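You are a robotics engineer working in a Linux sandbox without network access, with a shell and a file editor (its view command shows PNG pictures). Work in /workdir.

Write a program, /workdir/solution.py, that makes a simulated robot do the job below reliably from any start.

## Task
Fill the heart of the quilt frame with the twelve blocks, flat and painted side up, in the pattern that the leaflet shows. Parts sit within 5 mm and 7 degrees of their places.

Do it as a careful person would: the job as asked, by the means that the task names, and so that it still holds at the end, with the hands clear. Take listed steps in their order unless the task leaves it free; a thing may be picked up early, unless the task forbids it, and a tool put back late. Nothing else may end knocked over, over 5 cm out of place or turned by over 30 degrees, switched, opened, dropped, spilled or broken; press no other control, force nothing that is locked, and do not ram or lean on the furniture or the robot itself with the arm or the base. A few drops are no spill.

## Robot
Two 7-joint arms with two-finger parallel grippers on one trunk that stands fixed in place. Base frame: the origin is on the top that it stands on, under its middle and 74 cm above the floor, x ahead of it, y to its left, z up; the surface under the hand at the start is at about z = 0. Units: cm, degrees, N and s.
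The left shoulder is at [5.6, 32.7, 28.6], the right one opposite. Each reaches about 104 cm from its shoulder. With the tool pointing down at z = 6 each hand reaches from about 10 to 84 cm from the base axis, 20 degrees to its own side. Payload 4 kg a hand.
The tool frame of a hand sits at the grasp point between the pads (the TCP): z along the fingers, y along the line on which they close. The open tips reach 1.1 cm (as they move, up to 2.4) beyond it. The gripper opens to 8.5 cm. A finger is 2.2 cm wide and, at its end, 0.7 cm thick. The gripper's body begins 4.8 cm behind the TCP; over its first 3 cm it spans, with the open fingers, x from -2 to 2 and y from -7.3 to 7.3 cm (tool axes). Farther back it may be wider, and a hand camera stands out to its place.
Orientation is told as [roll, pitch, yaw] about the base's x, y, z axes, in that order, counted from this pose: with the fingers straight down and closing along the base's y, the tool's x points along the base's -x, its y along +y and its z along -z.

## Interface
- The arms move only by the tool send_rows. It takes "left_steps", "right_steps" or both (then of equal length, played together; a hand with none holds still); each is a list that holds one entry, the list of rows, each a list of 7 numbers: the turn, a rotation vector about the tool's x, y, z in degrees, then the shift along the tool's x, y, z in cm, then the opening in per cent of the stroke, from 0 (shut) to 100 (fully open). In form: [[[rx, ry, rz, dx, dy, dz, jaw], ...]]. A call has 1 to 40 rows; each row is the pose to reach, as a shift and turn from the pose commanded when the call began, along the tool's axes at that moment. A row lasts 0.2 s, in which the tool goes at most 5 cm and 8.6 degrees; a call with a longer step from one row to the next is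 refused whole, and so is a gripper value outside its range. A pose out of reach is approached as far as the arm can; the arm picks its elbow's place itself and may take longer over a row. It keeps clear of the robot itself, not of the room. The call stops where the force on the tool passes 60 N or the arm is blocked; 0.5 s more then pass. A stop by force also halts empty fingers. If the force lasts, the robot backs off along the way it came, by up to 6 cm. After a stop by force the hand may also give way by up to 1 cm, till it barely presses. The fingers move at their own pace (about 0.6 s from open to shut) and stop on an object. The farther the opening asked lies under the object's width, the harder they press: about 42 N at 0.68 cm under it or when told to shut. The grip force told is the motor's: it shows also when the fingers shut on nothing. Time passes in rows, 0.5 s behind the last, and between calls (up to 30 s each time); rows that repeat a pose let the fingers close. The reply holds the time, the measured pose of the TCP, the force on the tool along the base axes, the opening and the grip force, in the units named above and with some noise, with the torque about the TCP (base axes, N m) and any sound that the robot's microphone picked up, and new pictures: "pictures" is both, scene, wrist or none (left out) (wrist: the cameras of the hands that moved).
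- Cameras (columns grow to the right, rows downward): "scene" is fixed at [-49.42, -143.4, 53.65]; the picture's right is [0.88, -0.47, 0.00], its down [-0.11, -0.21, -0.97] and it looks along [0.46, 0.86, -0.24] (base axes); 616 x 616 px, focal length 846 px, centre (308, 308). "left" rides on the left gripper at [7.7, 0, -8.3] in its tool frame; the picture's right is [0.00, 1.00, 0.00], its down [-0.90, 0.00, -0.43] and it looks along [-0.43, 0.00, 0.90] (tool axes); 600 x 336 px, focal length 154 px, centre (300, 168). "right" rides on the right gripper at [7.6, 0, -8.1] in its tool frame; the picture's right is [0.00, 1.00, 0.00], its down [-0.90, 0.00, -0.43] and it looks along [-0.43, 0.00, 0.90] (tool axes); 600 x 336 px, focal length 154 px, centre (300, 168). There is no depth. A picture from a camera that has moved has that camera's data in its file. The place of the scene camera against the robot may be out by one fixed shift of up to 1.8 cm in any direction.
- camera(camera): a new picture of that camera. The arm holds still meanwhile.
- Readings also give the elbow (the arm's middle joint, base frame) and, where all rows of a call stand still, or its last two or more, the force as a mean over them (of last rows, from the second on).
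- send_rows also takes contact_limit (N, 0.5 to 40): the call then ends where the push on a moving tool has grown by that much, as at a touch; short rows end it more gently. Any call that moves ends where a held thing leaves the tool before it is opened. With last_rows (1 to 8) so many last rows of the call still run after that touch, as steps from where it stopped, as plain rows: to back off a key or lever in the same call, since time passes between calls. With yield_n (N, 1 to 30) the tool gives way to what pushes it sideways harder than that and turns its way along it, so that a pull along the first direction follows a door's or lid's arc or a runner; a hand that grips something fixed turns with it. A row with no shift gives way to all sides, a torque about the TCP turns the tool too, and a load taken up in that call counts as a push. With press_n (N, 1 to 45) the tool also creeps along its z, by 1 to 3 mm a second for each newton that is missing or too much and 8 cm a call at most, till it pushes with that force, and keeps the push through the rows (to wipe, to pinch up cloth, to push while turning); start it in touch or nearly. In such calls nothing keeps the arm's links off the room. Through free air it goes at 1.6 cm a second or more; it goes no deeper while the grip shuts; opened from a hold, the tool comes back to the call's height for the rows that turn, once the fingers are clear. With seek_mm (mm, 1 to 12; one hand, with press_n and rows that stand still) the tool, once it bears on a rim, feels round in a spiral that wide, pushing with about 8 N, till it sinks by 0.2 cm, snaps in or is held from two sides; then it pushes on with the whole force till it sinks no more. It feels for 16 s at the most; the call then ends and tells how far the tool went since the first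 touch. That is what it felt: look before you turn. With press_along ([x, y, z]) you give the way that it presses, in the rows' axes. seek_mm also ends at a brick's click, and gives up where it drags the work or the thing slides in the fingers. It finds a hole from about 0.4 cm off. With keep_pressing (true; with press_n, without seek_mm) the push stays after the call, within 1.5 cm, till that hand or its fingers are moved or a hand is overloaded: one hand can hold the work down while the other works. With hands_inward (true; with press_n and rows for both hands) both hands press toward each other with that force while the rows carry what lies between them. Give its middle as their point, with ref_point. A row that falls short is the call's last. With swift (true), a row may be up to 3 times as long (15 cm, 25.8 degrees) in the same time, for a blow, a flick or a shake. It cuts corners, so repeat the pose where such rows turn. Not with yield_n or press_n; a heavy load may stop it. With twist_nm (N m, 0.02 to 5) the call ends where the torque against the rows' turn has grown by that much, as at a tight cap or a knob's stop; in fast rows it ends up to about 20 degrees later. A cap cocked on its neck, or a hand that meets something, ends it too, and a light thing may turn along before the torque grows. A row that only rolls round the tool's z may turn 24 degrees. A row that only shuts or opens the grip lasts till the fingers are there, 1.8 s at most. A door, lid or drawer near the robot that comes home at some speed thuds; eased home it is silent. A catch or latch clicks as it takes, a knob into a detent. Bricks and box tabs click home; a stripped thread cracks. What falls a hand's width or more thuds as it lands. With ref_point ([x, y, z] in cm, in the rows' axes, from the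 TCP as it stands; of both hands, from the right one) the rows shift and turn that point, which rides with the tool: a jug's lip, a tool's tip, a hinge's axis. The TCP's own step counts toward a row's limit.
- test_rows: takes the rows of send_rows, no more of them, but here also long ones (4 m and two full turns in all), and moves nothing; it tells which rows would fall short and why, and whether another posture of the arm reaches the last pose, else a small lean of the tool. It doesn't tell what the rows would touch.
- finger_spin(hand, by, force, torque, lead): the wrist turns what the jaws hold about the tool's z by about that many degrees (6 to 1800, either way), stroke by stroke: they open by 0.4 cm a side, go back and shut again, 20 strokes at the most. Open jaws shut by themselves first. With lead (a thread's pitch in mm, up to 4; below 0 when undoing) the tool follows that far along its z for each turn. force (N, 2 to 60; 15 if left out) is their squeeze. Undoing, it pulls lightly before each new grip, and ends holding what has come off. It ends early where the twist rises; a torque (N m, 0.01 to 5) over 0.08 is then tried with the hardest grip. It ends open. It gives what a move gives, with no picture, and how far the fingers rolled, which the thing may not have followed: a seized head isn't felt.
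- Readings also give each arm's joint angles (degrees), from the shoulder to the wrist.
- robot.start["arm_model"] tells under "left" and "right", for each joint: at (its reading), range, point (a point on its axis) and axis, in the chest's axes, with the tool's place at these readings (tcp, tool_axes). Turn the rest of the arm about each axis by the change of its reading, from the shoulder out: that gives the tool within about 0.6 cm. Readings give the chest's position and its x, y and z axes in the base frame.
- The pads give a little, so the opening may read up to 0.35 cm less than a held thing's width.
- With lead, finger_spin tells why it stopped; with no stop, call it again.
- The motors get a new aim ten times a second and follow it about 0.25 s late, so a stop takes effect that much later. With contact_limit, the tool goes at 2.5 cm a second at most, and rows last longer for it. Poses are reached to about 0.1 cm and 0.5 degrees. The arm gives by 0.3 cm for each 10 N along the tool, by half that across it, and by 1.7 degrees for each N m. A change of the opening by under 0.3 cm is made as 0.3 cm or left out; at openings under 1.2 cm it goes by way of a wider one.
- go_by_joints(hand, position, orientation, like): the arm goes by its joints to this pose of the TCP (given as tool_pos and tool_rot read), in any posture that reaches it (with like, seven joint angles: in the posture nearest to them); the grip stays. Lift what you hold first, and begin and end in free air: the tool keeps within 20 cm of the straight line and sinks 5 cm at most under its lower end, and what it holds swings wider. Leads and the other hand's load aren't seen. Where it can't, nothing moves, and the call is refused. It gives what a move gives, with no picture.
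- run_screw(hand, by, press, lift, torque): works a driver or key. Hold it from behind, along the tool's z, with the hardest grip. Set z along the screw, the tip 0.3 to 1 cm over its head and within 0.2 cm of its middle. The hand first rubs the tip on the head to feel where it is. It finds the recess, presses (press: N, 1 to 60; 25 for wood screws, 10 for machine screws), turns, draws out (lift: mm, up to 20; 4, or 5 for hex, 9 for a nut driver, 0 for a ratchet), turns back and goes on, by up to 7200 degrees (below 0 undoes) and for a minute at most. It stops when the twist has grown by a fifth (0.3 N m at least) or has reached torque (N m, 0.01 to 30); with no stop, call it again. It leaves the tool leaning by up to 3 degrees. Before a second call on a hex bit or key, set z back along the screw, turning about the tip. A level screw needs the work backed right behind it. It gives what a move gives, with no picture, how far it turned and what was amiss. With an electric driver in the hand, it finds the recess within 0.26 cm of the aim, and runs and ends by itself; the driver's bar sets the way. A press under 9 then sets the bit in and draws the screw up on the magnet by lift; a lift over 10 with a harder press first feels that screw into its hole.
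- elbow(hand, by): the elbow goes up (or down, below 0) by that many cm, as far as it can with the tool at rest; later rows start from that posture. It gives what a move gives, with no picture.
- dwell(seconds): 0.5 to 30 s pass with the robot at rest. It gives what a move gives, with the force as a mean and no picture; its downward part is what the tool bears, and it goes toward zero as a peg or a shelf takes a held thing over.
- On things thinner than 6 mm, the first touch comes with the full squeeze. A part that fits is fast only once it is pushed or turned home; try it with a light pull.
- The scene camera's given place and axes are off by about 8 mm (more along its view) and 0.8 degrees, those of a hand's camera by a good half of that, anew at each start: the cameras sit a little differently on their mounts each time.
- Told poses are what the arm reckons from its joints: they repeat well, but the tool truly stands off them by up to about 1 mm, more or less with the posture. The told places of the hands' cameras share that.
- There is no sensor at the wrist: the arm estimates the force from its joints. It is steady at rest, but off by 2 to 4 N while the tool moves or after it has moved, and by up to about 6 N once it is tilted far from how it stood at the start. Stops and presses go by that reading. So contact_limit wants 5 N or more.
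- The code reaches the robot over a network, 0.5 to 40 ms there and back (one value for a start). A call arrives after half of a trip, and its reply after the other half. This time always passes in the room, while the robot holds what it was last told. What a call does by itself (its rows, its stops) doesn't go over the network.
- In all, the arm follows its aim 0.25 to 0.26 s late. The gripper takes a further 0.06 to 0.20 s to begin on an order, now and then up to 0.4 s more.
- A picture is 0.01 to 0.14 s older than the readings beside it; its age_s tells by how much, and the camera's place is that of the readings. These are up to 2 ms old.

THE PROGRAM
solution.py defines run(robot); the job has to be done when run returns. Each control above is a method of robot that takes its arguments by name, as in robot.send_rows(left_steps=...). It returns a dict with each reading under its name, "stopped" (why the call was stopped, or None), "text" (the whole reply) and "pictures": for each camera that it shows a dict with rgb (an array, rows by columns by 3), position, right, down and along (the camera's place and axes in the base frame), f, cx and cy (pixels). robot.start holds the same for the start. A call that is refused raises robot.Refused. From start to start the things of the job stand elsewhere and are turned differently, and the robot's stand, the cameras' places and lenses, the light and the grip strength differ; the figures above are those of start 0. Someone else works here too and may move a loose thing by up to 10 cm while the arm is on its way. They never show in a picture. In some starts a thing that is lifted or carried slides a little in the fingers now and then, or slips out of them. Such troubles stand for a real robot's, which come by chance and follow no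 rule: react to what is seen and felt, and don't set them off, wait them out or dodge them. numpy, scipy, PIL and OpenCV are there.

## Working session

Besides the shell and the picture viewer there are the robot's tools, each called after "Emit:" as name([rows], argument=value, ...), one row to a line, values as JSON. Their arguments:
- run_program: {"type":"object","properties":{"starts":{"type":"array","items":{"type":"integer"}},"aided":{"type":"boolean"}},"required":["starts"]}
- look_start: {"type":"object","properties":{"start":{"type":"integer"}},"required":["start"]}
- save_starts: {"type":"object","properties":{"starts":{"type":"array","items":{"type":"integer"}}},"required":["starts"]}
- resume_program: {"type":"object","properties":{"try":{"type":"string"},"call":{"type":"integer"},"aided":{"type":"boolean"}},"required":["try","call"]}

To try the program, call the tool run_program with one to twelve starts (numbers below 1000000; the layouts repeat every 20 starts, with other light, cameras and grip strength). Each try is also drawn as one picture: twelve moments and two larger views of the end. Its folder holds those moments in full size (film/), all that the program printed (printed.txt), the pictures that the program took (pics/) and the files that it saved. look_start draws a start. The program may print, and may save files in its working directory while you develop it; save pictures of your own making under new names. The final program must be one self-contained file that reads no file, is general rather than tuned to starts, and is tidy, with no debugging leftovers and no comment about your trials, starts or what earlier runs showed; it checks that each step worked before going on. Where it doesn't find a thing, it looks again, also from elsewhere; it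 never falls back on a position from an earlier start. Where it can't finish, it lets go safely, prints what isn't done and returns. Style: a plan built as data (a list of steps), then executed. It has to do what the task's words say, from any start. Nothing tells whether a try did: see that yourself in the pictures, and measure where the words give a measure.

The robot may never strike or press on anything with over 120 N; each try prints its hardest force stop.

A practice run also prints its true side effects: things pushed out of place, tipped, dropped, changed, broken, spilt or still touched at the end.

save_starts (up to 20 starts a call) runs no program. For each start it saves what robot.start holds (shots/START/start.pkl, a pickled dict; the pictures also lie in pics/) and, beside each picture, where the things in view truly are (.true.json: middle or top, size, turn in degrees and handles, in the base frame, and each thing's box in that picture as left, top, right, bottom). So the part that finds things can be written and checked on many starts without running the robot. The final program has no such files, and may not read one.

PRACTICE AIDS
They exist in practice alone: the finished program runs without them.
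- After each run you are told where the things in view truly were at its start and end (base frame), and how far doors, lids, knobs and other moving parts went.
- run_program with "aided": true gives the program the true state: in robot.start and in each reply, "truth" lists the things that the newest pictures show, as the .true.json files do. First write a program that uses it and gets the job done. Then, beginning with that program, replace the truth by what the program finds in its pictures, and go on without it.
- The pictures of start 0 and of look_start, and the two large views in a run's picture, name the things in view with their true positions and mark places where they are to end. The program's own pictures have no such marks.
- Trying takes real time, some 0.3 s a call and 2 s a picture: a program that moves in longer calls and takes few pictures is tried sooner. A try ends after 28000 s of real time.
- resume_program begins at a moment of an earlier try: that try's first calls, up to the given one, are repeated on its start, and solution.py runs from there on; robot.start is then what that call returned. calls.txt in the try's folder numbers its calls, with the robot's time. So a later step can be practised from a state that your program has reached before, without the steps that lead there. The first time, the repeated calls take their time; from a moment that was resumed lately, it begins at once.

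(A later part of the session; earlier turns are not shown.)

```bash
cd /workdir && sed -n 1,420p solution.py
```

```text
"""Fill the heart of the quilt frame with the twelve blocks, in the leaflet's pattern.

The hands' cameras are calibrated on the spot and find the room, the frame and the blocks. Block by block, a hand takes
one by its upper edge, sinks it beside the laid ones, presses it home and looks at it. A block that has slipped, has
been moved or lies amiss is found again and put right. The plan is at the end, in run.
"""
import itertools
from collections import Counter
from contextlib import suppress
from dataclasses import dataclass
from functools import cached_property

import cv2
import numpy as np
from scipy.ndimage import map_coordinates
from scipy.spatial.distance import cdist
from scipy.spatial.transform import Rotation

# ---------------------------------------------------------------- geometry (cm, degrees, 4 x 4 poses)

DOWN = np.diag([-1.0, 1.0, -1.0, 1.0])


class Trouble(Exception):
    """A step did not work; the message says what was seen or felt."""


class NoWay(Trouble):
    """An arm can't get there; nothing was touched."""


class Slipped(Trouble):
    """A block has left the fingers, about over that spot."""

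    def __init__(self, kind, spot):
        super().__init__(f"the {kind.name} block has left the fingers")
        self.kind, self.spot = kind, spot


def unit(vectors):
    return vectors / np.linalg.norm(vectors, axis=-1, keepdims=True)


def pose(x=0.0, y=0.0, z=0.0, roll=0.0, pitch=0.0, yaw=0.0):
    result = np.eye(4)
    result[:3, :3] = Rotation.from_euler("xyz", [roll, pitch, yaw], degrees=True).as_matrix()
    result[:3, 3] = x, y, z
    return result


def numbers(place):
    """The inverse of pose: x, y, z, roll, pitch, yaw."""
    return np.r_[place[:3, 3], Rotation.from_matrix(place[:3, :3]).as_euler("xyz", degrees=True)]


def lifted(place, by):
    return pose(z=by) @ place


def level(place, z):
    """The same x, y and yaw, lying flat at the level z."""
    x, y, _, _, _, yaw = numbers(place)
    return pose(x, y, z, yaw=yaw)


def slope(place):
    """The angle between a pose's z axis and the vertical."""
    return np.degrees(np.arccos(np.clip(place[2, 2], -1, 1)))


def apart(first, second):
    return np.linalg.norm(first[:2, 3] - second[:2, 3])


def between(first, second):
    """The second pose in the axes of the first."""
    return np.linalg.solve(first, second)


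def carried(place, points):
    return points @ place[:3, :3].T + place[:3, 3]


def raised(points, z):
    return np.concatenate([points, np.full((*np.shape(points)[:-1], 1), z)], -1)


def normals_of(outline):
    """The outward normals of the sides of an anticlockwise outline."""
    return unit(np.roll(outline, -1, 0) - outline) @ [[0, -1], [1, 0]]


def grown(outline, by):
    normals = normals_of(outline)
    before = np.roll(normals, 1, 0)
    return outline + by * (normals + before) / (1 + (normals * before).sum(1, keepdims=True))


def separation(outline, other, shifts=np.zeros((1, 2))):
    """The gap between two convex outlines, below zero where they overlap, for each shift of the first."""
    axes = np.r_[normals_of(other), -normals_of(outline)]
    return ((outline @ axes.T).min(0) - (other @ axes.T).max(0) + shifts @ axes.T).max(1)


def centre_of(outline):
    moments = cv2.moments(outline.astype(np.float32))
    return np.array([moments["m10"], moments["m01"]]) / max(moments["m00"], 1e-6)


def rectangle(half_x, half_y):
    return np.array([(-1, -1), (1, -1), (1, 1), (-1, 1)]) * [half_x, half_y]


def prism(outline, low, high):
    return np.r_[raised(outline, low), raised(outline, high)]


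def solve(misses, spread):
    """The parameters, each about its spread or less, that make the misses small; outliers count little."""
    spread = np.array(spread, float)
    values = np.zeros(len(spread))
    for tolerance in (30, 8, 3, 1.5, 1, 1):
        miss = misses(values)
        rates = np.stack([(misses(values + step) - miss) * 1e4 for step in np.eye(len(values)) * 1e-4], 1)
        weighted = rates.T / (1 + (miss / tolerance) ** 2)
        firmness = weighted @ rates + np.diag(spread ** -2)
        values -= np.linalg.solve(firmness, weighted @ miss + values / spread ** 2)
    return values, np.sqrt(np.diag(np.linalg.inv(firmness)))


# ---------------------------------------------------------------- the blocks, the frame and the leaflet's pattern

GRID = 2.4          # the pattern's unit
PLAY = 0.06         # blocks are this much smaller than the pattern at each side, the recess is as much larger
THICK = 1.8         # of a block
RIM, FLOOR = 3.5, 2.65
# The leaflet's steps, as corners on the grid from the heart's tip; a piece off the middle line has a mirror image.
LEAFLET_STEPS = [
    ("pink", "long wedge", [(0, 0), (4, 4), (2, 4), (0, 2)]),
    ("red", "square", [(0, 2), (1, 3), (0, 4), (-1, 3)]),
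    ("white", "square", [(0, 4), (1, 3), (2, 4), (1, 5)]),
    ("red", "square", [(0, 4), (1, 5), (0, 6), (-1, 5)]),
    ("teal", "wide slant", [(2, 4), (4, 4), (2, 6), (0, 6)]),
    ("red", "short wedge", [(4, 4), (4, 6), (3, 7), (2, 6)]),
    ("pink", "slim slant", [(0, 6), (2, 6), (3, 7), (1, 7)]),
]


def in_frame(corners):
    return (np.array(corners, float) - [0, 3.5]) * GRID


HEART = grown(in_frame([(0, 0), (4, 4), (4, 6), (3, 7), (1, 7), (0, 6), (-1, 7), (-3, 7), (-4, 6), (-4, 4)]), PLAY)
BORDER = rectangle(12, 11)


def sides_of(outline, z=0.0):
    return raised(np.stack([outline, np.roll(outline, -1, 0)], 1), z)


def turned_to(outline, eye):
    """Which sides of the outline have the eye on their outer side."""
    return ((eye[:2] - outline) * normals_of(outline)).sum(1) > 0


@dataclass(eq=False)
class Kind:
    """A kind of block. Its origin is on the painted face, midway between the two long sides, which run along x."""
    name: str
    colour: str
    outline: np.ndarray

    @property
    def width(self):
        return np.ptp(self.outline[:, 1])

    @property
    def radius(self):
        return np.linalg.norm(self.outline, axis=1).max()

    @cached_property
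    def turns(self):
        """The turns that leave it looking the same."""
        return [turn for turn in (pose(yaw=yaw) for yaw in (0, 90, 180, 270)) if self.has(self.lying(turn))]

    @property
    def corners(self):
        return prism(self.outline, -THICK, 0)

    @cached_property
    def skin(self):
        """Points all over the block, a little under its surface."""
        outline = grown(self.outline, -0.15)
        ring = np.concatenate([np.linspace(a, b, int(np.linalg.norm(b - a) / 0.6) + 1, endpoint=False)
                               for a, b in zip(outline, np.roll(outline, -1, 0))])
        faces = np.r_[ring, ring[::2] * 0.65, ring[::4] * 0.3]
        return np.r_[prism(faces, -THICK, 0), raised(ring, -THICK / 2)]

    @cached_property
    def faces(self):
        """The corners of its faces, anticlockwise from outside."""
        a, b, c, d = raised(self.outline, 0)
        down = np.array([0, 0, -THICK])
        sides = [(q, p, p + down, q + down) for p, q in ((a, b), (b, c), (c, d), (d, a))]
        return np.array([(a, b, c, d), (d + down, c + down, b + down, a + down), *sides])

    @cached_property
    def patches(self):
        """Its surface in small patches: their middles, their outward normals and their areas."""
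        middles, spans = [], []
        for a, b, c, d in self.faces:
            counts = int(max(np.linalg.norm(b - a), np.linalg.norm(c - d)) / 0.6), int(np.linalg.norm(d - a) / 0.6)
            nodes = np.linspace(np.linspace(a, b, counts[0] + 1), np.linspace(d, c, counts[0] + 1), counts[1] + 1)
            middles += list(((nodes[1:, 1:] + nodes[:-1, :-1]) / 2).reshape(-1, 3))
            spans += list(np.cross(nodes[1:, 1:] - nodes[:-1, :-1], nodes[1:, :-1] - nodes[:-1, 1:]).reshape(-1, 3) / 2)
        return np.array(middles), unit(np.array(spans)), np.linalg.norm(spans, axis=1)

    @cached_property
    def borders(self):
        """The borders of its faces in short pieces: their middles, their faces' outward normals and their lengths."""
        pieces = []
        for face in self.faces:
            normal = unit(np.cross(face[1] - face[0], face[3] - face[0]))
            for a, b in zip(face, np.roll(face, -1, 0)):
                length = np.linalg.norm(b - a)
                count = round(length / 0.6)
                pieces += [(a + (b - a) * (i + 0.5) / count, normal, length / count) for i in range(count)]
        return tuple(map(np.array, zip(*pieces)))

    @cached_property
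    def middle(self):
        return np.r_[centre_of(self.outline), -THICK / 2]

    def top(self, place):
        """The point of its surface that is straight above its middle."""
        normals, up = self.patches[1], place[2, :3]
        depths = ((self.corners - self.middle) @ normals.T).max(0)
        return carried(place, self.middle + up / (normals @ up / depths).max())

    def has(self, outline):
        return cdist(outline, self.outline).min(1).max() < 0.01

    def like(self, place, other):
        """The pose that looks the same as the place and is turned most like the other."""
        return max((place @ turn for turn in self.turns), key=lambda same: np.trace(between(same, other)))

    def lowest(self, place):
        return carried(place, self.corners)[:, 2].min()

    def lying(self, place):
        return carried(place, raised(self.outline, 0))[:, :2]

    def edges(self, eye):
        return sides_of(self.outline)


class FrameShape:
    """The frame. Its origin is under its middle, and the heart's tip points along -y."""
    corners = prism(BORDER, 0, RIM)
    turns = [np.eye(4)]

    @staticmethod
    def edges(eye):
        """Its clear edges: the border against the table, and the bare floor against the wall or the rim."""
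        heart = sides_of(HEART, RIM)
        heart[~turned_to(HEART, eye), :, 2] = FLOOR
        return np.r_[sides_of(BORDER, RIM)[~turned_to(BORDER, eye)], heart]


@dataclass(eq=False)
class Slot:
    name: str
    kind: Kind
    place: np.ndarray       # in the frame

    def holds(self, place):
        """Whether a block that lies flat at that place in the frame is well within the task's bounds."""
        return apart(place, self.place) < 0.4 and abs(numbers(between(self.place, place))[5]) < 4.5


def slots_of_pattern():
    slots = []
    for colour, name, corners in LEAFLET_STEPS:
        right = in_frame(corners)
        halves = {"middle": right} if right[:, 0].min() < 0 else {"right": right, "left": right[::-1] * [-1, 1]}
        for half, outline in halves.items():
            sides = np.roll(outline, -1, 0) - outline
            along = sides[np.argmax(np.linalg.norm(sides, axis=1))]
            turn = pose(yaw=np.degrees(np.arctan2(along[1], along[0])))
            outline = outline @ turn[:2, :2]
            middle = np.array([np.median(outline[:, 0]), outline[:, 1].mean()])
            outline = grown(outline - middle, -PLAY)
            known = [slot.kind for slot in slots if slot.kind.colour == colour and slot.kind.has(outline)]
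            kind = known[0] if known else Kind(f"{colour} {name}", colour, outline)
            slots.append(Slot(f"{half} {colour} {name}", kind, turn @ pose(*middle, FLOOR + THICK)))
    return slots


SLOTS = slots_of_pattern()
KINDS = list(dict.fromkeys(slot.kind for slot in SLOTS))
FRAME = FrameShape()


# ---------------------------------------------------------------- pictures

# Colours as log(red / green) and log(blue / green), counted from the table's.
TINTS = [("table", 0.0, 0.0), ("grey", 0.09, 0.09), ("pink", 0.45, 0.24), ("red", 1.25, 0.26), ("red", 0.68, 0.08),
         ("teal", -0.53, 0.11), ("wood", 0.22, -0.15), ("brown", 0.5, -0.35)]
CELL = 0.4          # of the maps of the table
MAP = np.stack(np.meshgrid(np.arange(-12, 100, CELL), np.arange(-90, 120, CELL), indexing="ij"), -1)
BEARINGS = np.arange(0, 360, 3)
COMPASS = np.stack([np.cos(np.radians(BEARINGS)), np.sin(np.radians(BEARINGS))], 1)
EDGE_NOISE = 0.4    # pixels


def finger_shapes(opening):
    """The corners, in the tool's axes, of the parts of the hand that its own camera sees."""
    inner, tip = opening / 2, np.interp(opening, [0, 3.3, 5.6, 8.5], [2.39, 2.35, 2.25, 1.1])
    parts = [[(1.1, inner, tip), (1.1, inner + 0.8, tip), (1.1, inner + 1.3, tip - 3.8), (1.1, inner, tip - 3.8)],
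             [(2.0, inner + 0.1, tip - 3.7), (2.0, inner + 1.5, tip - 3.7), (2.0, 2.2, -7.5), (2.0, 0.7, -7.5)],
             [(1.4, inner + 1.0, tip - 3.5), (1.4, inner + 3.0, tip - 4.2), (1.4, 7.3, -7.5), (1.4, 2.0, -7.5)],
             [(2.6, 0.0, -4.9), (2.6, 3.0, -4.9), (2.6, 3.0, -7.5), (2.6, 0.0, -7.5)]]
    return [np.r_[part, part * [-1, 1, 1]] * [1, side, 1] for part in np.array(parts) for side in (-1, 1)]


def told_place(picture):
    place = pose(*picture["position"])
    axes = np.stack([picture[axis] for axis in ("right", "down", "along")], 1)
    place[:3, :3] = Rotation.from_matrix(axes).as_matrix()
    return place


class Camera:
    """A hand's camera: its told place on the tool, how far it sits off that, and how it renders the table's green."""

    def __init__(self, mount):
        self.mount, self.error = mount, np.eye(4)
        self.calibrated = False
        self.green = None


class View:
    """One picture of a hand's camera, which stood by the offset higher than told."""

    def __init__(self, picture, camera, opening, offset=0.0):
        self.camera, self.opening = camera, opening
        self.rgb = picture["rgb"].astype(np.float32)
        self.focal, self.centre = picture["f"], np.array([picture["cx"], picture["cy"]]) - 0.5
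        self.told = lifted(told_place(picture), offset)
        self.tool = self.told @ np.linalg.inv(camera.mount)
        self.colours = self.sort_colours()

    @property
    def eye(self):
        return self.told @ self.camera.error

    def pixels(self, points, eye=None):
        local = carried(np.linalg.inv(self.eye if eye is None else eye), points)
        return local[..., :2] / np.maximum(local[..., 2:], 0.5) * self.focal + self.centre

    def ground(self, pixels, z):
        """Where the pixels' rays meet the level z."""
        rays = raised((pixels - self.centre) / self.focal, 1) @ self.eye[:3, :3].T
        return self.eye[:2, 3] + rays[..., :2] * (self.eye[2, 3] - z) / np.maximum(-rays[..., 2:], 0.01)

    def grain(self, point):
        """The size of a pixel at that point."""
        steps = self.pixels(point + np.eye(3)[:2] * 0.1) - self.pixels(point)
        return 0.1 / np.sqrt(max(abs(np.linalg.det(steps)), 1e-9))

    def sort_colours(self):
        shade = np.log(cv2.GaussianBlur(self.rgb, (0, 0), 0.7) + 4)
        light, tint = shade[..., 1], shade[..., [0, 2]] - shade[..., 1:2]
        if self.camera.green is None:
            rough = cv2.GaussianBlur(tint, (0, 0), 3)[:len(tint) // 2].reshape(-1, 2)
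            rough = rough[(rough[:, 0] > -0.3) & (rough[:, 0] < 0.1) & (rough[:, 1] > -0.35)]
            self.camera.green = np.median(rough[rough.sum(1) < np.quantile(rough.sum(1), 0.2)], 0)
        tint = tint - self.camera.green
        nearest = np.argmin([((tint - np.float32(entry[1:])) ** 2).sum(-1) for entry in TINTS], 0)
        names = np.array([entry[0] for entry in TINTS])[nearest]
        colours = {name: names == name for name, _, _ in TINTS}
        usual = np.median(light[colours["table"]]) if colours["table"].any() else np.median(light)
        colours["table"] &= (light > usual - 0.9) & (np.linalg.norm(tint, axis=-1) < 0.1)
        table = colours["table"].astype(np.float32)
        nearby = (cv2.blur(light * table, (41, 41)) + 0.01 * usual) / (cv2.blur(table, (41, 41)) + 0.01)
        colours["white"] = (light > nearby + 0.22) & (np.linalg.norm(tint - TINTS[1][1:], axis=-1) < 0.16)
        colours["dark"] = (light < usual - 0.5) & (colours["grey"] | colours["brown"])
        colours["paper"] = colours["grey"] & ~colours["dark"]
        return colours

    def hidden(self, bodies=(), margin=2):
        """The pixels that the hand or one of the convex bodies covers, and those at the picture's border."""
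        mask = np.zeros(self.rgb.shape[:2], np.uint8)
        fingers = [carried(self.tool, shape) for shape in finger_shapes(self.opening)]
        for corners in [*fingers, *bodies]:
            local = carried(np.linalg.inv(self.eye), corners)
            front, back = local[local[:, 2] >= 1], local[local[:, 2] < 1]
            cuts = [a + (b - a) * (a[2] - 1) / (a[2] - b[2]) for a in front for b in back]
            if len(front):
                outline = self.pixels(np.array([*front, *cuts]), np.eye(4))
                cv2.fillConvexPoly(mask, cv2.convexHull(np.round(outline).astype(np.int32)), 1)
        if not self.camera.calibrated:
            mask = cv2.dilate(mask, np.ones((25, 25), np.uint8))
        mask[[0, -1]] = mask[:, [0, -1]] = 1
        return cv2.dilate(mask, np.ones((2 * margin + 1,) * 2, np.uint8)) > 0

    def chart(self, colour, z, bodies=()):
        """A map of the level z: 1 where this picture shows the colour, -1 where it doesn't, 0 where it can't tell."""
        picture = np.where(self.colours[colour], 1, -1).astype(np.float32) * ~self.hidden(bodies)
        pixels = self.pixels(raised(MAP, z)).astype(np.float32)
        near = np.linalg.norm(MAP - self.eye[:2, 3], axis=-1) < 2.2 * (self.eye[2, 3] - z)
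        return cv2.remap(picture, pixels[..., 0], pixels[..., 1], cv2.INTER_LINEAR) * near


@dataclass(eq=False)
class Edges:
    """Points on a thing's edges, in its own axes, with the pixels where a picture has them and the edges' normals."""
    view: View
    points: np.ndarray
    pixels: np.ndarray
```

```bash
cd /workdir && sed -n 420,900p solution.py
```

```text
    pixels: np.ndarray
    normals: np.ndarray
    sought: int

    def misses(self, place, eye=None):
        return ((self.view.pixels(carried(place, self.points), eye) - self.pixels) * self.normals).sum(1) / EDGE_NOISE


def trace_edges(view, shape, place, hidden, reach):
    """Look for a shape's edges within reach pixels of where they are expected: the colour inside them ends there."""
    points, normals = [np.zeros((0, 3))], [np.zeros((0, 2))]
    for ends in shape.edges(between(place, view.eye)[:3, 3]):
        first, last = view.pixels(carried(place, ends))
        length = np.linalg.norm(last - first)
        if 7 < length < 1500:
            corner = max(3 / length, 0.35 / np.linalg.norm(ends[1] - ends[0]))
            points.append(ends[0] + np.linspace(corner, 1 - corner, int(length / 3))[:, None] * (ends[1] - ends[0]))
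            normals.append(np.tile((last - first) / length @ [[0, 1], [-1, 0]], (len(points[-1]), 1)))
    points, normals = np.concatenate(points), np.concatenate(normals)
    pixels = view.pixels(carried(place, points))
    free = map_coordinates(hidden.astype(np.uint8), pixels.T[::-1], order=0, cval=1) == 0
    points, normals, pixels = points[free], normals[free], pixels[free]
    across = np.arange(-reach - 2.5, reach + 2.6, 0.25)
    spots = (pixels[:, None, None] + across[:, None, None] * normals[:, None, None]
             + np.array([-1, 0, 1])[:, None] * normals[:, None, None, ::-1] * [1, -1])
    profiles = np.stack([map_coordinates(channel, [spots[..., 1], spots[..., 0]], order=1, mode="nearest").mean(2)
                         for channel in np.moveaxis(view.rgb, -1, 0)], -1)
    # The first clear departure from the colour inside counts, measured against the picture's grain and shading.
    inside = profiles[:, :4].mean(1, keepdims=True)
    noise = 9 * np.eye(3) + 4 + 0.001 * inside.transpose(0, 2, 1) @ inside
    departure = np.linalg.norm((profiles - inside) @ np.linalg.cholesky(np.linalg.inv(noise)), axis=-1)
    early, across = departure / (departure + 8), across[2:-2]
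    rough = across[np.argmax((early[:, 4:] - early[:, :-4]) * (abs(across) <= reach), 1)]
    rise = (departure[:, 4:] - departure[:, :-4]) * (abs(across) <= reach + 1.25)
    peak = np.argmax(rise * (abs(across - rough[:, None] - 0.25) <= 0.75), 1)
    top = rise[np.arange(len(peak)), peak]
    weight = np.maximum(rise - 0.4 * top[:, None], 0) * (abs(across - across[peak, None]) <= 1.25) + 1e-9
    pixels = pixels + normals * (weight @ across / weight.sum(1))[:, None]
    clear = top > 0.8
    return Edges(view, points[clear], pixels[clear], normals[clear], len(points))


@dataclass(eq=False)
class Sighting:
    shape: object
    place: np.ndarray
    edges: Edges
    doubt: np.ndarray       # of x, y, z, roll, pitch and yaw, in the thing's axes

    @property
    def grain(self):
        return self.edges.view.grain(self.place[:3, 3])

    def agreement(self, joint=0.0):
        """The share of the edge points in sight that lie where they should, or beyond a dark joint of that width."""
        misses = self.edges.misses(self.place)
        return ((misses < 2) & (misses > -2 - joint / self.grain / EDGE_NOISE)).sum() / max(self.edges.sought, 8)


NEAR, WIDE = (3, 2, 1.5), (9, 6, 3, 1.5)       # the reaches of a fit's rounds


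def fit(view, shape, guess, spread, hidden, reaches=NEAR):
    """Move a shape from the guess, by about the spread along and about its axes, till it matches the picture."""
    place = guess
    for reach in reaches:
        edges = trace_edges(view, shape, place, hidden, reach)
        change, doubt = solve(lambda values: edges.misses(guess @ pose(*values)), spread)
        place = guess @ pose(*change)
    return Sighting(shape, place, edges, doubt)


def match_outline(outline, colour):
    """The block of that colour that is most like a convex outline: how far it is off, its kind, x and y, and yaw."""
    middle = centre_of(outline)
    extents = ((outline - middle) @ COMPASS.T).max(0)
    best = None
    for kind in (kind for kind in KINDS if kind.colour == colour):
        own = centre_of(kind.outline)
        wanted = ((grown(kind.outline, -0.2) - own) @ COMPASS.T).max(0) + 0.2
        off = extents - np.array([np.roll(wanted, i) for i in range(len(BEARINGS))])
        costs = off.std(1) + 0.4 * abs(off.mean(1))
        yaw = BEARINGS[np.argmin(costs)]
        if best is None or costs.min() < best[0]:
            best = costs.min(), kind, middle - pose(yaw=yaw)[:2, :2] @ own, yaw
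    return best


def find_blocks(view, bodies, z=THICK):
    """The blocks whose whole painted face shows at the level z, clear of the bodies."""
    hidden, found = view.hidden(bodies), []
    for colour in ("pink", "red", "teal", "white"):
        patches = cv2.morphologyEx(view.colours[colour].astype(np.uint8), cv2.MORPH_OPEN, np.ones((2, 2), np.uint8))
        for contour in cv2.findContours(patches, cv2.RETR_EXTERNAL, cv2.CHAIN_APPROX_NONE)[0]:
            contour = contour[:, 0]
            if cv2.contourArea(contour) < 35 or hidden[contour[:, 1], contour[:, 0]].mean() > 0.15:
                continue
            outline = cv2.convexHull(view.ground(contour - 0.5, z).astype(np.float32))[:, 0]
            off, kind, middle, yaw = match_outline(outline, colour)
            grain = view.grain(np.r_[middle, z])
            if grain < 0.36 and off < 0.15 + 0.7 * grain:
                seen = fit(view, kind, pose(*middle, z, yaw=yaw), (0.3, 0.3, 0.02, 0.01, 0.01, 6), hidden, (2.5, 1.5))
                if seen.agreement() > 0.65:
                    found.append(seen)
    return found


def best_match(chart, areas, yaws):
    """Where areas (outlines with weights, later ones on top) fit a map best: the score in cm2, x, y and yaw."""
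    half = int(max(np.linalg.norm(outline, axis=1).max() for outline, _ in areas) / CELL) + 2
    best = (-np.inf,)
    for yaw in yaws:
        template = np.zeros((2 * half + 1,) * 2, np.float32)
        for outline, weight in areas:
            corners = outline @ pose(yaw=yaw)[:2, :2].T / CELL + half
            cv2.fillPoly(template, [np.round(corners[:, ::-1] * 16).astype(np.int32)], weight, shift=4)
        scores = cv2.filter2D(chart.astype(np.float32), -1, template, borderType=cv2.BORDER_CONSTANT)
        cell = np.unravel_index(np.argmax(scores), scores.shape)
        best = max(best, (scores[cell] * CELL ** 2, *MAP[cell], yaw))
    return best


def find_frame(views, bodies):
    """Roughly where the frame lies, by its dark top around the heart; None if the pictures don't show it."""
    chart = np.clip(sum(view.chart("dark", RIM, bodies) for view in views), -1, 1)
    areas = [(grown(BORDER, 1.5), -1), (BORDER, 1), (HEART, -1)]
    _, _, _, yaw = best_match(chart, areas, range(0, 360, 10))
    score, x, y, yaw = best_match(chart, areas, range(yaw - 6, yaw + 7, 2))
    return pose(x, y, yaw=yaw) if score > 250 else None


def find_corner(views):
    """The x and y at which the table ends at the back wall and at the left wall."""
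    table = np.any([view.chart("table", 0) > 0.5 for view in views], 0)
    table = cv2.morphologyEx(table.astype(np.uint8), cv2.MORPH_OPEN, np.ones((3, 3), np.uint8))
    corner = []
    for axis, places in enumerate((MAP[:, 0, 0], MAP[0, :, 1])):
        lengths = table.sum(1 - axis) * CELL
        corner.append(places[np.argmax(np.cumsum(np.minimum(lengths / 8, 1) - 0.4))] + CELL / 2)
    return np.array(corner)


SHEET_WIDTH, SHEET_HEIGHT, SHEET_LEAN, SHEET_DEPTH = 42.0, 26.5, 14.0, 19.3


def find_leaflets(views, corner):
    """The leaflets that stand facing the robot, by the white strips at their feet; each origin is the foot's middle."""
    chart = np.clip(sum(view.chart("paper", 0) for view in views), -1, 1)
    chart *= (MAP[..., 0] > 25) & (MAP[..., 0] < corner[0] - 8) & (MAP[..., 1] < corner[1] - 2)
    half, found = SHEET_WIDTH / 2, []
    areas = [(rectangle(1.6, half + 3), -1), (rectangle(0.8, half) + [0.8, 0], 2)]
    for _ in range(2):
        score, x, y, yaw = best_match(chart, areas, range(-8, 9))
        if score > 50:
            found.append(pose(x, y, yaw=yaw))
            chart *= abs(MAP[..., 1] - y) > half + 6
    return found


def leaflet_corners(foot):
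    profile = [(0, 0), (SHEET_LEAN, SHEET_HEIGHT), (SHEET_DEPTH, SHEET_HEIGHT), (SHEET_DEPTH, 0)]
    return carried(foot, np.array([(x, side * SHEET_WIDTH / 2, z) for x, z in profile for side in (-1, 1)]))


def gather(sightings, within):
    """The sightings in groups, one for each thing, with the sharpest sighting first."""
    groups = []
    for seen in sorted(sightings, key=lambda seen: seen.grain):
        same = [group for group in groups
                if (group[0].shape is FRAME) == (seen.shape is FRAME) and apart(group[0].place, seen.place) < within]
        if not same:
            groups.append([seen])
        elif same[0][0].shape is seen.shape:
            same[0].append(seen)
    return groups


def calibrate(camera, groups):
    """Find the camera's error with which its pictures agree on where the things lie; tell how sure that is."""
    groups = [group for group in groups if len(group) > 1 or group[0].shape is FRAME]
    starts, terms = [], []
    for i, group in enumerate(groups):
        x, y, _, _, _, yaw = numbers(group[0].place)
        starts.append(pose(x, y, 0 if group[0].shape is FRAME else THICK, yaw=yaw))
        for seen in group:
            turn = max(seen.shape.turns, key=lambda turn: np.trace(between(starts[i] @ turn, seen.place)))
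            terms.append((i, turn, seen.edges))

    def misses(values):
        error = pose(*values[:6])
        places = [start @ pose(x, y, yaw=yaw) for start, (x, y, yaw) in zip(starts, values[6:].reshape(-1, 3))]
        return np.concatenate([np.zeros(0)] + [edges.misses(places[i] @ turn, edges.view.told @ error)
                                               for i, turn, edges in terms])

    values, doubt = solve(misses, [1] * 6 + [3, 3, 10] * len(groups))
    camera.error = pose(*values[:6])
    return doubt[:6]


# ---------------------------------------------------------------- blocks that lie anyhow

STRAY_RANGE = 14    # a block that has fallen or been moved lies this near to where it was


def looked_up(chart, points):
    """What a map of the table, of any fineness, holds under the points."""
    cells = np.round((points[..., :2] - MAP[0, 0]) / CELL * len(chart) / len(MAP)).astype(int)
    cells = np.clip(cells, 0, np.array(chart.shape) - 1)
    return chart[cells[..., 0], cells[..., 1]]


class Relief:
    """Things that lie flat on the table. Each is an outline, a level and the colours of its top and sides."""
    FINE = CELL / 4

    def __init__(self, prisms):
        table = (0.0, "table", "table")
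        self.levels, self.tops, self.sides = map(np.array, zip(table, *(entry[1:] for entry in prisms)))
        self.map = np.zeros(np.array(MAP.shape[:2]) * 4, np.uint8)
        for index, (outline, *_) in enumerate(prisms, 1):
            corners = (outline - MAP[0, 0])[:, ::-1] / self.FINE
            cv2.fillPoly(self.map, [np.round(corners * 16).astype(np.int32)], index, shift=4)

    def level(self, points):
        return self.levels[looked_up(self.map, points)]

    def sunk(self, kind, places):
        """How far a block in each pose would have to rise to rest on these things."""
        points = kind.skin @ places[:, :3, :3].transpose(0, 2, 1) + places[:, None, :3, 3]
        return (self.level(points) - points[..., 2]).max(1)


class Evidence:
    """What a picture shows of wood, of one paint and of sharp edges that the known things don't explain."""

    def __init__(self, view, colour, relief, bodies):
        self.view = view
        pixels = np.stack(np.meshgrid(*map(np.arange, view.rgb.shape[1::-1])), -1)
        ground = view.ground(pixels, 0)
        rate = view.ground(pixels, 1) - ground
        things, self.levels = np.zeros(pixels.shape[:2], int), np.zeros(pixels.shape[:2])
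        for z in np.arange(0.05, FLOOR + THICK, 0.1):
            thing = looked_up(relief.map, ground + z * rate)
            hit = relief.levels[thing] > z
            things[hit], self.levels[hit] = thing[hit], z
        on_top, visible = relief.levels[things] < self.levels + 0.11, ~view.hidden(bodies)

        shows = {**view.colours, "wood": view.colours["wood"] | view.colours["brown"],
                 "white": view.colours["white"] | view.colours["paper"]}
        expected = np.where(on_top, relief.tops[things], relief.sides[things])
        explained = np.any([shows[name] & (cv2.dilate(np.uint8(expected == name), None) > 0)
                            for name in {*relief.tops, *relief.sides}], 0)
        gains = (np.where(shows[name], 1.0 - explained, -0.4 - 0.6 * explained) * visible for name in ("wood", colour))
        self.wood, self.paint = (cv2.GaussianBlur(gain, (0, 0), 1) for gain in gains)

        light = np.log(view.rgb.sum(-1) + 120)
        fine, coarse = (np.hypot(*np.gradient(cv2.GaussianBlur(light, (0, 0), blur))) for blur in (0.8, 2.5))
        known = cv2.morphologyEx(np.uint8(2 * things + on_top), cv2.MORPH_GRADIENT, np.ones((5, 5), np.uint8)) > 0
        lines = np.clip((fine - coarse - 0.004) / 0.02, 0, 1) * (visible & ~known)
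        self.lines = cv2.GaussianBlur(lines, (0, 0), 0.8) + cv2.GaussianBlur(lines, (0, 0), 3)

        telling = (np.maximum(self.wood, self.paint) > 0.8) | (shows["wood"] & (self.lines > 0.6))
        self.clues = (ground + rate * (self.levels[..., None] + 1))[telling]

    def shown(self, places, points, normals):
        """For points on a block's faces in each pose: their pixels, and how squarely they face the eye; 0 if hidden."""
        eyes = np.linalg.solve(places, self.view.eye[:, 3:])[:, None, :3, 0]
        facing = np.maximum((unit(eyes - points) * normals).sum(-1), 0)
        points = points @ places[:, :3, :3].transpose(0, 2, 1) + places[:, None, :3, 3]
        pixels = np.clip(np.round(self.view.pixels(points))[..., ::-1], 0, np.array(self.levels.shape) - 1).astype(int)
        pixels = pixels[..., 0], pixels[..., 1]
        return pixels, facing * (points[..., 2] > self.levels[pixels] - 0.2)

    def support(self, kind, places):
        """For each pose of a block: the areas that the picture bears out and denies, and the length of edge in it."""
        points, normals, areas = kind.patches
        pixels, facing = self.shown(places, points, normals)
        gains = np.where(normals[:, 2] > 0.5, self.paint[pixels], self.wood[pixels]) * facing * areas
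        points, normals, lengths = kind.borders
        pixels, facing = self.shown(places, points, normals)
        edges = ((self.lines[pixels] - 0.2) * facing) @ lengths
        return np.maximum(gains, 0).sum(1), np.maximum(-gains, 0).sum(1), edges


def find_stray(kind, spot, views, relief, bodies, clear):
    """Roughly the pose in which a block near the spot best explains the pictures; None if they don't show one.

    It is sought only where the map says that the table is clear of other things, which may look like a block.
    """
    random = np.random.default_rng(0)
    evidence = [Evidence(view, kind.colour, relief, bodies) for view in views]
    clues = np.concatenate([one.clues for one in evidence])
    clues = clues[(np.linalg.norm(clues - spot, axis=1) < STRAY_RANGE) & looked_up(clear, clues)]
    if len(clues) < 30:
        return None

    def shaken(places, shift, turn):
        shakes = np.tile(np.eye(4), (len(places), 1, 1))
        shakes[:, :3, :3] = Rotation.from_rotvec(random.normal(0, turn, (len(places), 3)), degrees=True).as_matrix()
        shakes[:, :3, 3] = random.normal(0, shift, (len(places), 3))
        return places @ pose(*kind.middle) @ shakes @ pose(*-kind.middle)

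    def support(places):
        return np.mean([one.support(kind, places) for one in evidence], 0)

    def scores(places):
        borne_out, denied, edges = support(places)
        middles = places @ np.r_[kind.middle, 1]
        lofty = np.clip(middles[:, 2] - relief.level(middles) - THICK / 2, 0, 1)
        return borne_out - denied + 0.5 * edges - 3 * np.clip(abs(relief.sunk(kind, places)) - 0.15, 0, 1) - 1.5 * lofty

    attitudes = [pose(), pose(roll=180)] * 2 + [pose(roll=90), pose(roll=-90), pose(pitch=90), pose(pitch=-90)]
    places = shaken(np.array([pose(*clue, yaw=random.uniform(0, 360)) @ attitudes[i % 8] @ pose(*-kind.middle)
                              for i, clue in enumerate(random.choice(clues, 4000))]), 0.8, 10)
    places[:, 2, 3] += relief.sunk(kind, places)
    values = np.concatenate([scores(some) for some in np.split(places, 10)])
    for count, size in zip(np.geomspace(120, 8, 36).astype(int), np.geomspace(1, 0.15, 36)):
        places, values = places[np.argsort(-values)[:count]], -np.sort(-values)[:count]
        tried = shaken(np.repeat(places, 600 // count, 0), 0.35 * size, 10 * size)
        results = scores(tried).reshape(count, -1)
        better = results.max(1) > values
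        places[better] = tried.reshape(count, -1, 4, 4)[np.arange(count), results.argmax(1)][better]
        values = np.maximum(values, results.max(1))
    best = places[np.argmax(values)]
    borne_out, denied, edges = support(best[None])[:, 0]
    possible = abs(relief.sunk(kind, best[None])[0]) < 0.8 and looked_up(clear, carried(best, kind.skin)).mean() > 0.5
    return best if possible and borne_out + 0.5 * edges > max(2, 3 * denied) else None


# ---------------------------------------------------------------- the arms

FINGERTIP = 2.35    # beyond the TCP, at the openings used here
SHUT_FINGERTIP = 2.39
JAW = 0.0852        # the opening for each per cent of the stroke
# Balls that cover an arm: (from joint, to joint, share of the way, shift along the first joint's axis, radius).
LINK_BALLS = np.array(
    [(1, 3, 0, shift, 5.0) for shift in (-2.3, 2.3)]
    + [(1, 3, share, 0, radius) for share, radius in ((0.2, 5.8), (0.35, 5.2), (0.5, 4.9), (0.65, 5.2), (0.8, 5.8))]
    + [(3, 5, 0, shift, 5.0) for shift in (-2.3, 2.3)]
    + [(3, 5, share, 0, radius) for share, radius in ((0.25, 5.5), (0.45, 4.7), (0.63, 4.1), (0.8, 4.4))]
    + [(5, 6, 0, shift, 4.1) for shift in (-1.8, 1.8)])
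# Balls that cover a hand, its camera and its half-open fingers: tool x, y, z and radius.
HAND_BALLS = np.array(
    [(0, 0, -26, 4.5), (0, 0, -22, 4.1), (0, 0, -18, 4.1), (0, 0, -14.5, 4.1), (0, 0, -11, 4.1), (-4, 0, -10, 2.3)]
    + [(x, side * y, z, radius)
       for x, y, z, radius in [(8.2, 1.0, -9.7, 2.4), (5.5, 3.0, -15.1, 2.4), (0, 4.2, -7.0, 2.4),
                               (0, 4.4, -3.5, 2.3), (0, 3.2, -0.6, 1.4), (0, 2.5, 1.3, 1.1)]
       for side in (-1, 1)])
RADII = np.r_[LINK_BALLS[:, 4], HAND_BALLS[:, 3]]
UPPER_ARM, BEYOND_FOREARM, BUT_FINGERS = slice(7), slice(13, None), slice(-4)


def twists(matrices):
    """The z, y, z Euler angles of rotation matrices, with the middle one positive."""
    m = matrices
    return np.stack([np.arctan2(m[:, 1, 2], m[:, 0, 2]), np.arccos(np.clip(m[:, 2, 2], -1, 1)),
                     np.arctan2(m[:, 2, 1], -m[:, 2, 0])], 1)


class Chain:
    """The kinematics of one arm, for many postures at once."""

    def __init__(self, model, chest):
        self.at = np.array(model["at"], float)
        self.low, self.high = np.array(model["range"], float).T
        self.points = np.array(model["point"]) + chest
        self.axes = unit(np.array(model["axis"], float))
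        self.cross = np.array([np.cross(np.eye(3), axis) for axis in self.axes])
        self.tool = pose(*(np.array(model["tcp"]) + chest))
        self.tool[:3, :3] = Rotation.from_matrix(np.array(model["tool_axes"]).T).as_matrix()
        upright, points, axes = (part[0] for part in self.forward(np.zeros(7)))
        self.upright = upright[:3, :3]
        self.signs = np.sign(axes[:, 1] + axes[:, 2])
        self.shoulder = np.r_[points[0, :2], points[1, 2]]
        self.upper, self.fore, self.hand = np.diff([*points[[1, 3, 5], 2], upright[2, 3]])
        self.column = np.array([(*self.shoulder[:2], z, 5.2) for z in np.linspace(1, self.shoulder[2] - 5, 6)])

    def forward(self, joints):
        """Tool poses, and a point on each joint's axis with that axis."""
        angle = np.radians(np.atleast_2d(joints) - self.at)[:, :, None, None]
        turns = np.eye(3) + np.sin(angle) * self.cross + (1 - np.cos(angle)) * (self.cross @ self.cross)
        moved = np.tile(np.eye(4), (len(angle), 1, 1))
        points, axes = [], []
        for i in range(7):
            points.append(moved[:, :3, :3] @ self.points[i] + moved[:, :3, 3])
            axes.append(moved[:, :3, :3] @ self.axes[i])
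            moved[:, :3, :3] = moved[:, :3, :3] @ turns[:, i]
            moved[:, :3, 3] = points[-1] - moved[:, :3, :3] @ self.points[i]
        return moved @ self.tool, np.stack(points, 1), np.stack(axes, 1)

    def follow(self, joints, goals):
        """The nearest postures that reach the goals, as rows would find them, and which of them do."""
        joints = np.array(joints, float, ndmin=2)
        for _ in range(5):
            tools, points, axes = self.forward(joints)
            miss = np.c_[goals[..., :3, 3] - tools[:, :3, 3],
                         15 * np.cross(tools[:, :3, :3], goals[..., :3, :3], axis=-2).sum(2)]
            rates = np.concatenate([np.cross(axes, tools[:, None, :3, 3] - points), 30 * axes], 2)
            step = rates @ np.linalg.solve(rates.transpose(0, 2, 1) @ rates + 0.05 * np.eye(6), miss[:, :, None])
            joints += np.clip(np.degrees(step[:, :, 0]), -20, 20)
        return joints, np.linalg.norm(miss, axis=1) < 0.05

    def postures(self, goals, swivels=range(-90, 91, 15)):
        """Postures for each goal, with the elbow swung to either side: the goals' indices and the joints."""
        goals = np.reshape(goals, (-1, 4, 4))
        wrist = goals[:, :3, 3] - self.hand * goals[:, :3, 2] - self.shoulder
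        cosine = ((wrist ** 2).sum(1) - self.upper ** 2 - self.fore ** 2) / (2 * self.upper * self.fore)
        which = np.repeat(np.flatnonzero(abs(cosine) < 0.97), len(swivels))
        swivel = np.radians(np.resize(swivels, len(which)))[:, None]
        bend, ahead = np.arccos(cosine[which])[:, None], unit(wrist[which])
        aside = unit(np.cross([0, 0, 1], ahead))
        hinge = np.cos(swivel) * aside + np.sin(swivel) * np.cross(ahead, aside)
        rise = np.arctan2(self.fore * np.sin(bend), self.upper + self.fore * np.cos(bend))
        links = [np.cos(a) * ahead + np.sin(a) * np.cross(ahead, hinge) for a in (rise, rise - bend)]
        upper, fore = (np.stack([np.cross(hinge, link), hinge, link], 2) for link in links)
        hand = fore.transpose(0, 2, 1) @ goals[which, :3, :3] @ self.upright.T
        angles = np.degrees(np.c_[twists(upper), bend, twists(hand)])
        angles = np.r_[angles, angles * [1, -1, 1, 1, 1, 1, 1] + [180, 0, 180, 0, 0, 0, 0]]
        which, joints = np.tile(which, 2), (angles * self.signs + 180) % 360 - 180
        keep = self.slack(joints) > 0
        joints, reached = self.follow(joints[keep], goals[which[keep]])
        reached &= self.slack(joints) > 3
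        return which[keep][reached], joints[reached]

    def slack(self, joints):
        """How far the postures are from the nearest joint limit."""
        return np.minimum(joints - self.low, self.high - joints).min(-1)

    def balls(self, joints):
        """The centres of the balls that cover the arm in each posture, and the tool's poses."""
        tools, points, axes = self.forward(joints)
        first, second = LINK_BALLS[:, :2].T.astype(int)
        share, shift = LINK_BALLS[:, 2:3], LINK_BALLS[:, 3:4]
        links = points[:, first] * (1 - share) + points[:, second] * share + axes[:, first] * shift
        hand = HAND_BALLS[:, :3] @ tools[:, :3, :3].transpose(0, 2, 1) + tools[:, None, :3, 3]
        return np.concatenate([links, hand], 1), tools


def box_distance(points, middle, half):
    beyond = abs(points - middle) - half
    return np.linalg.norm(np.maximum(beyond, 0), axis=-1) + np.minimum(beyond.max(-1), 0)


def ball_distance(centres, balls):
    """From each centre to the nearest surface of the balls (x, y, z, radius)."""
    return (cdist(centres.reshape(-1, 3), balls[:, :3]) - balls[:, 3]).min(1).reshape(centres.shape[:-1])


class Room:
    """The things that the arms have to keep clear of, as the pictures show them."""
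    # The rail on the left wall and its two pegs, as boxes (middle, half sizes) from the table's corner.
    RAIL = [((-50, -1, 46), (31, 1, 4.3)), ((-28.6, -5, 46.3), (1.4, 5.5, 1.3)), ((-70.8, -5, 46.3), (1.8, 6, 1.5))]
    MAST_FOOT = ((-1, 0, 5), (9.5, 4.6, 5.5))
    MAST = np.array([(-0.33 * up, 0, 10 + up, 3.0) for up in range(0, 80, 4)])
    BEHIND = -18        # nothing is known of the room behind this x
    TABLE_DEPTH = 78    # from the back wall, but for a margin
    CLUTTER = 2.6       # no loose thing on the table is higher

    def __init__(self):
        self.corner, self.leaflets, self.frame = None, [], None
        self.doubt = 1.0

    def bodies(self):
        """The convex things that can hide a block."""
        frame = [] if self.frame is None else [carried(self.frame, FRAME.corners)]
        return frame + [leaflet_corners(foot) for foot in self.leaflets]

    def distance(self, points):
        """To the walls, the rail, the leaflets and the robot's mast."""
        distances = [(self.corner - points[..., :2]).min(-1), points[..., 0] - self.BEHIND]
        distances += [box_distance(points - np.r_[self.corner, 0], *box) for box in self.RAIL]
        for foot in self.leaflets:
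            x, y, z = np.moveaxis(carried(np.linalg.inv(foot), points), -1, 0)
            face = (z * SHEET_LEAN - x * SHEET_HEIGHT) / np.hypot(SHEET_LEAN, SHEET_HEIGHT)
            beyond = np.stack([np.max([face, z - SHEET_HEIGHT, x - SHEET_DEPTH], 0), abs(y) - SHEET_WIDTH / 2], -1)
            distances.append(np.linalg.norm(np.maximum(beyond, 0), axis=-1) + np.minimum(beyond.max(-1), 0))
        return np.min([np.min(distances, 0) - self.doubt, box_distance(points, *self.MAST_FOOT),
                       ball_distance(points, self.MAST)], 0)

    def on_table(self, points):
        beyond = points[..., :2] - self.corner
```

```bash
cd /workdir && sed -n 1355,1370p solution.py; ls runs | tail -20; ls src
```

```text
    def __init__(self, room, arms):
        self.room, self.arms = room, arms
        self.overviews = [arm.first_view for arm in arms]
        self.loose = []
        self.strays = []
        self.lost = []          # strays that have been looked for in vain
        self.laid = {}          # for each filled slot, its block's place in the frame
        self.clear = np.zeros(MAP.shape[:2], bool)      # where the table has been seen bare, or bearing the job's things

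    def look_at(self, spot, height, arms, earlier=(), slant=0):
        """Take a picture from about slant cm beside a spot, if possible turned otherwise than the earlier ones."""
        ways = np.array([*itertools.product(range(0, 360, 45), (-10, -2, 6, 14), (-16, -8, 0, 8, 16), [0]),
                         *itertools.product(range(0, 360, 45), (2, 14), (-24, -12, 12, 24), [5])])
        goals = [pose(*spot, height, yaw=yaw) @ pose(*shift) @ DOWN for yaw, *shift in ways]
        askew = 0.8 * (ways[:, 1] - 4) ** 2 + (0.4 + 0.1 * slant) * (ways[:, 2] - slant) ** 2 + 30 * ways[:, 3]
029_start68
029_start69
029_start71
029_start72
029_start73
029_start74
029_start75
029_start76
030_start77
030_start78
030_start79
030_start80
030_start81
030_start82
030_start83
030_start84
030_start85
030_start86
030_start87
030_start88
a_base.py
b_parts.py
c_vision.py
d_arm.py
e_motion.py
f_grips.py
g_survey.py
h_job.py
z_dev.py
```

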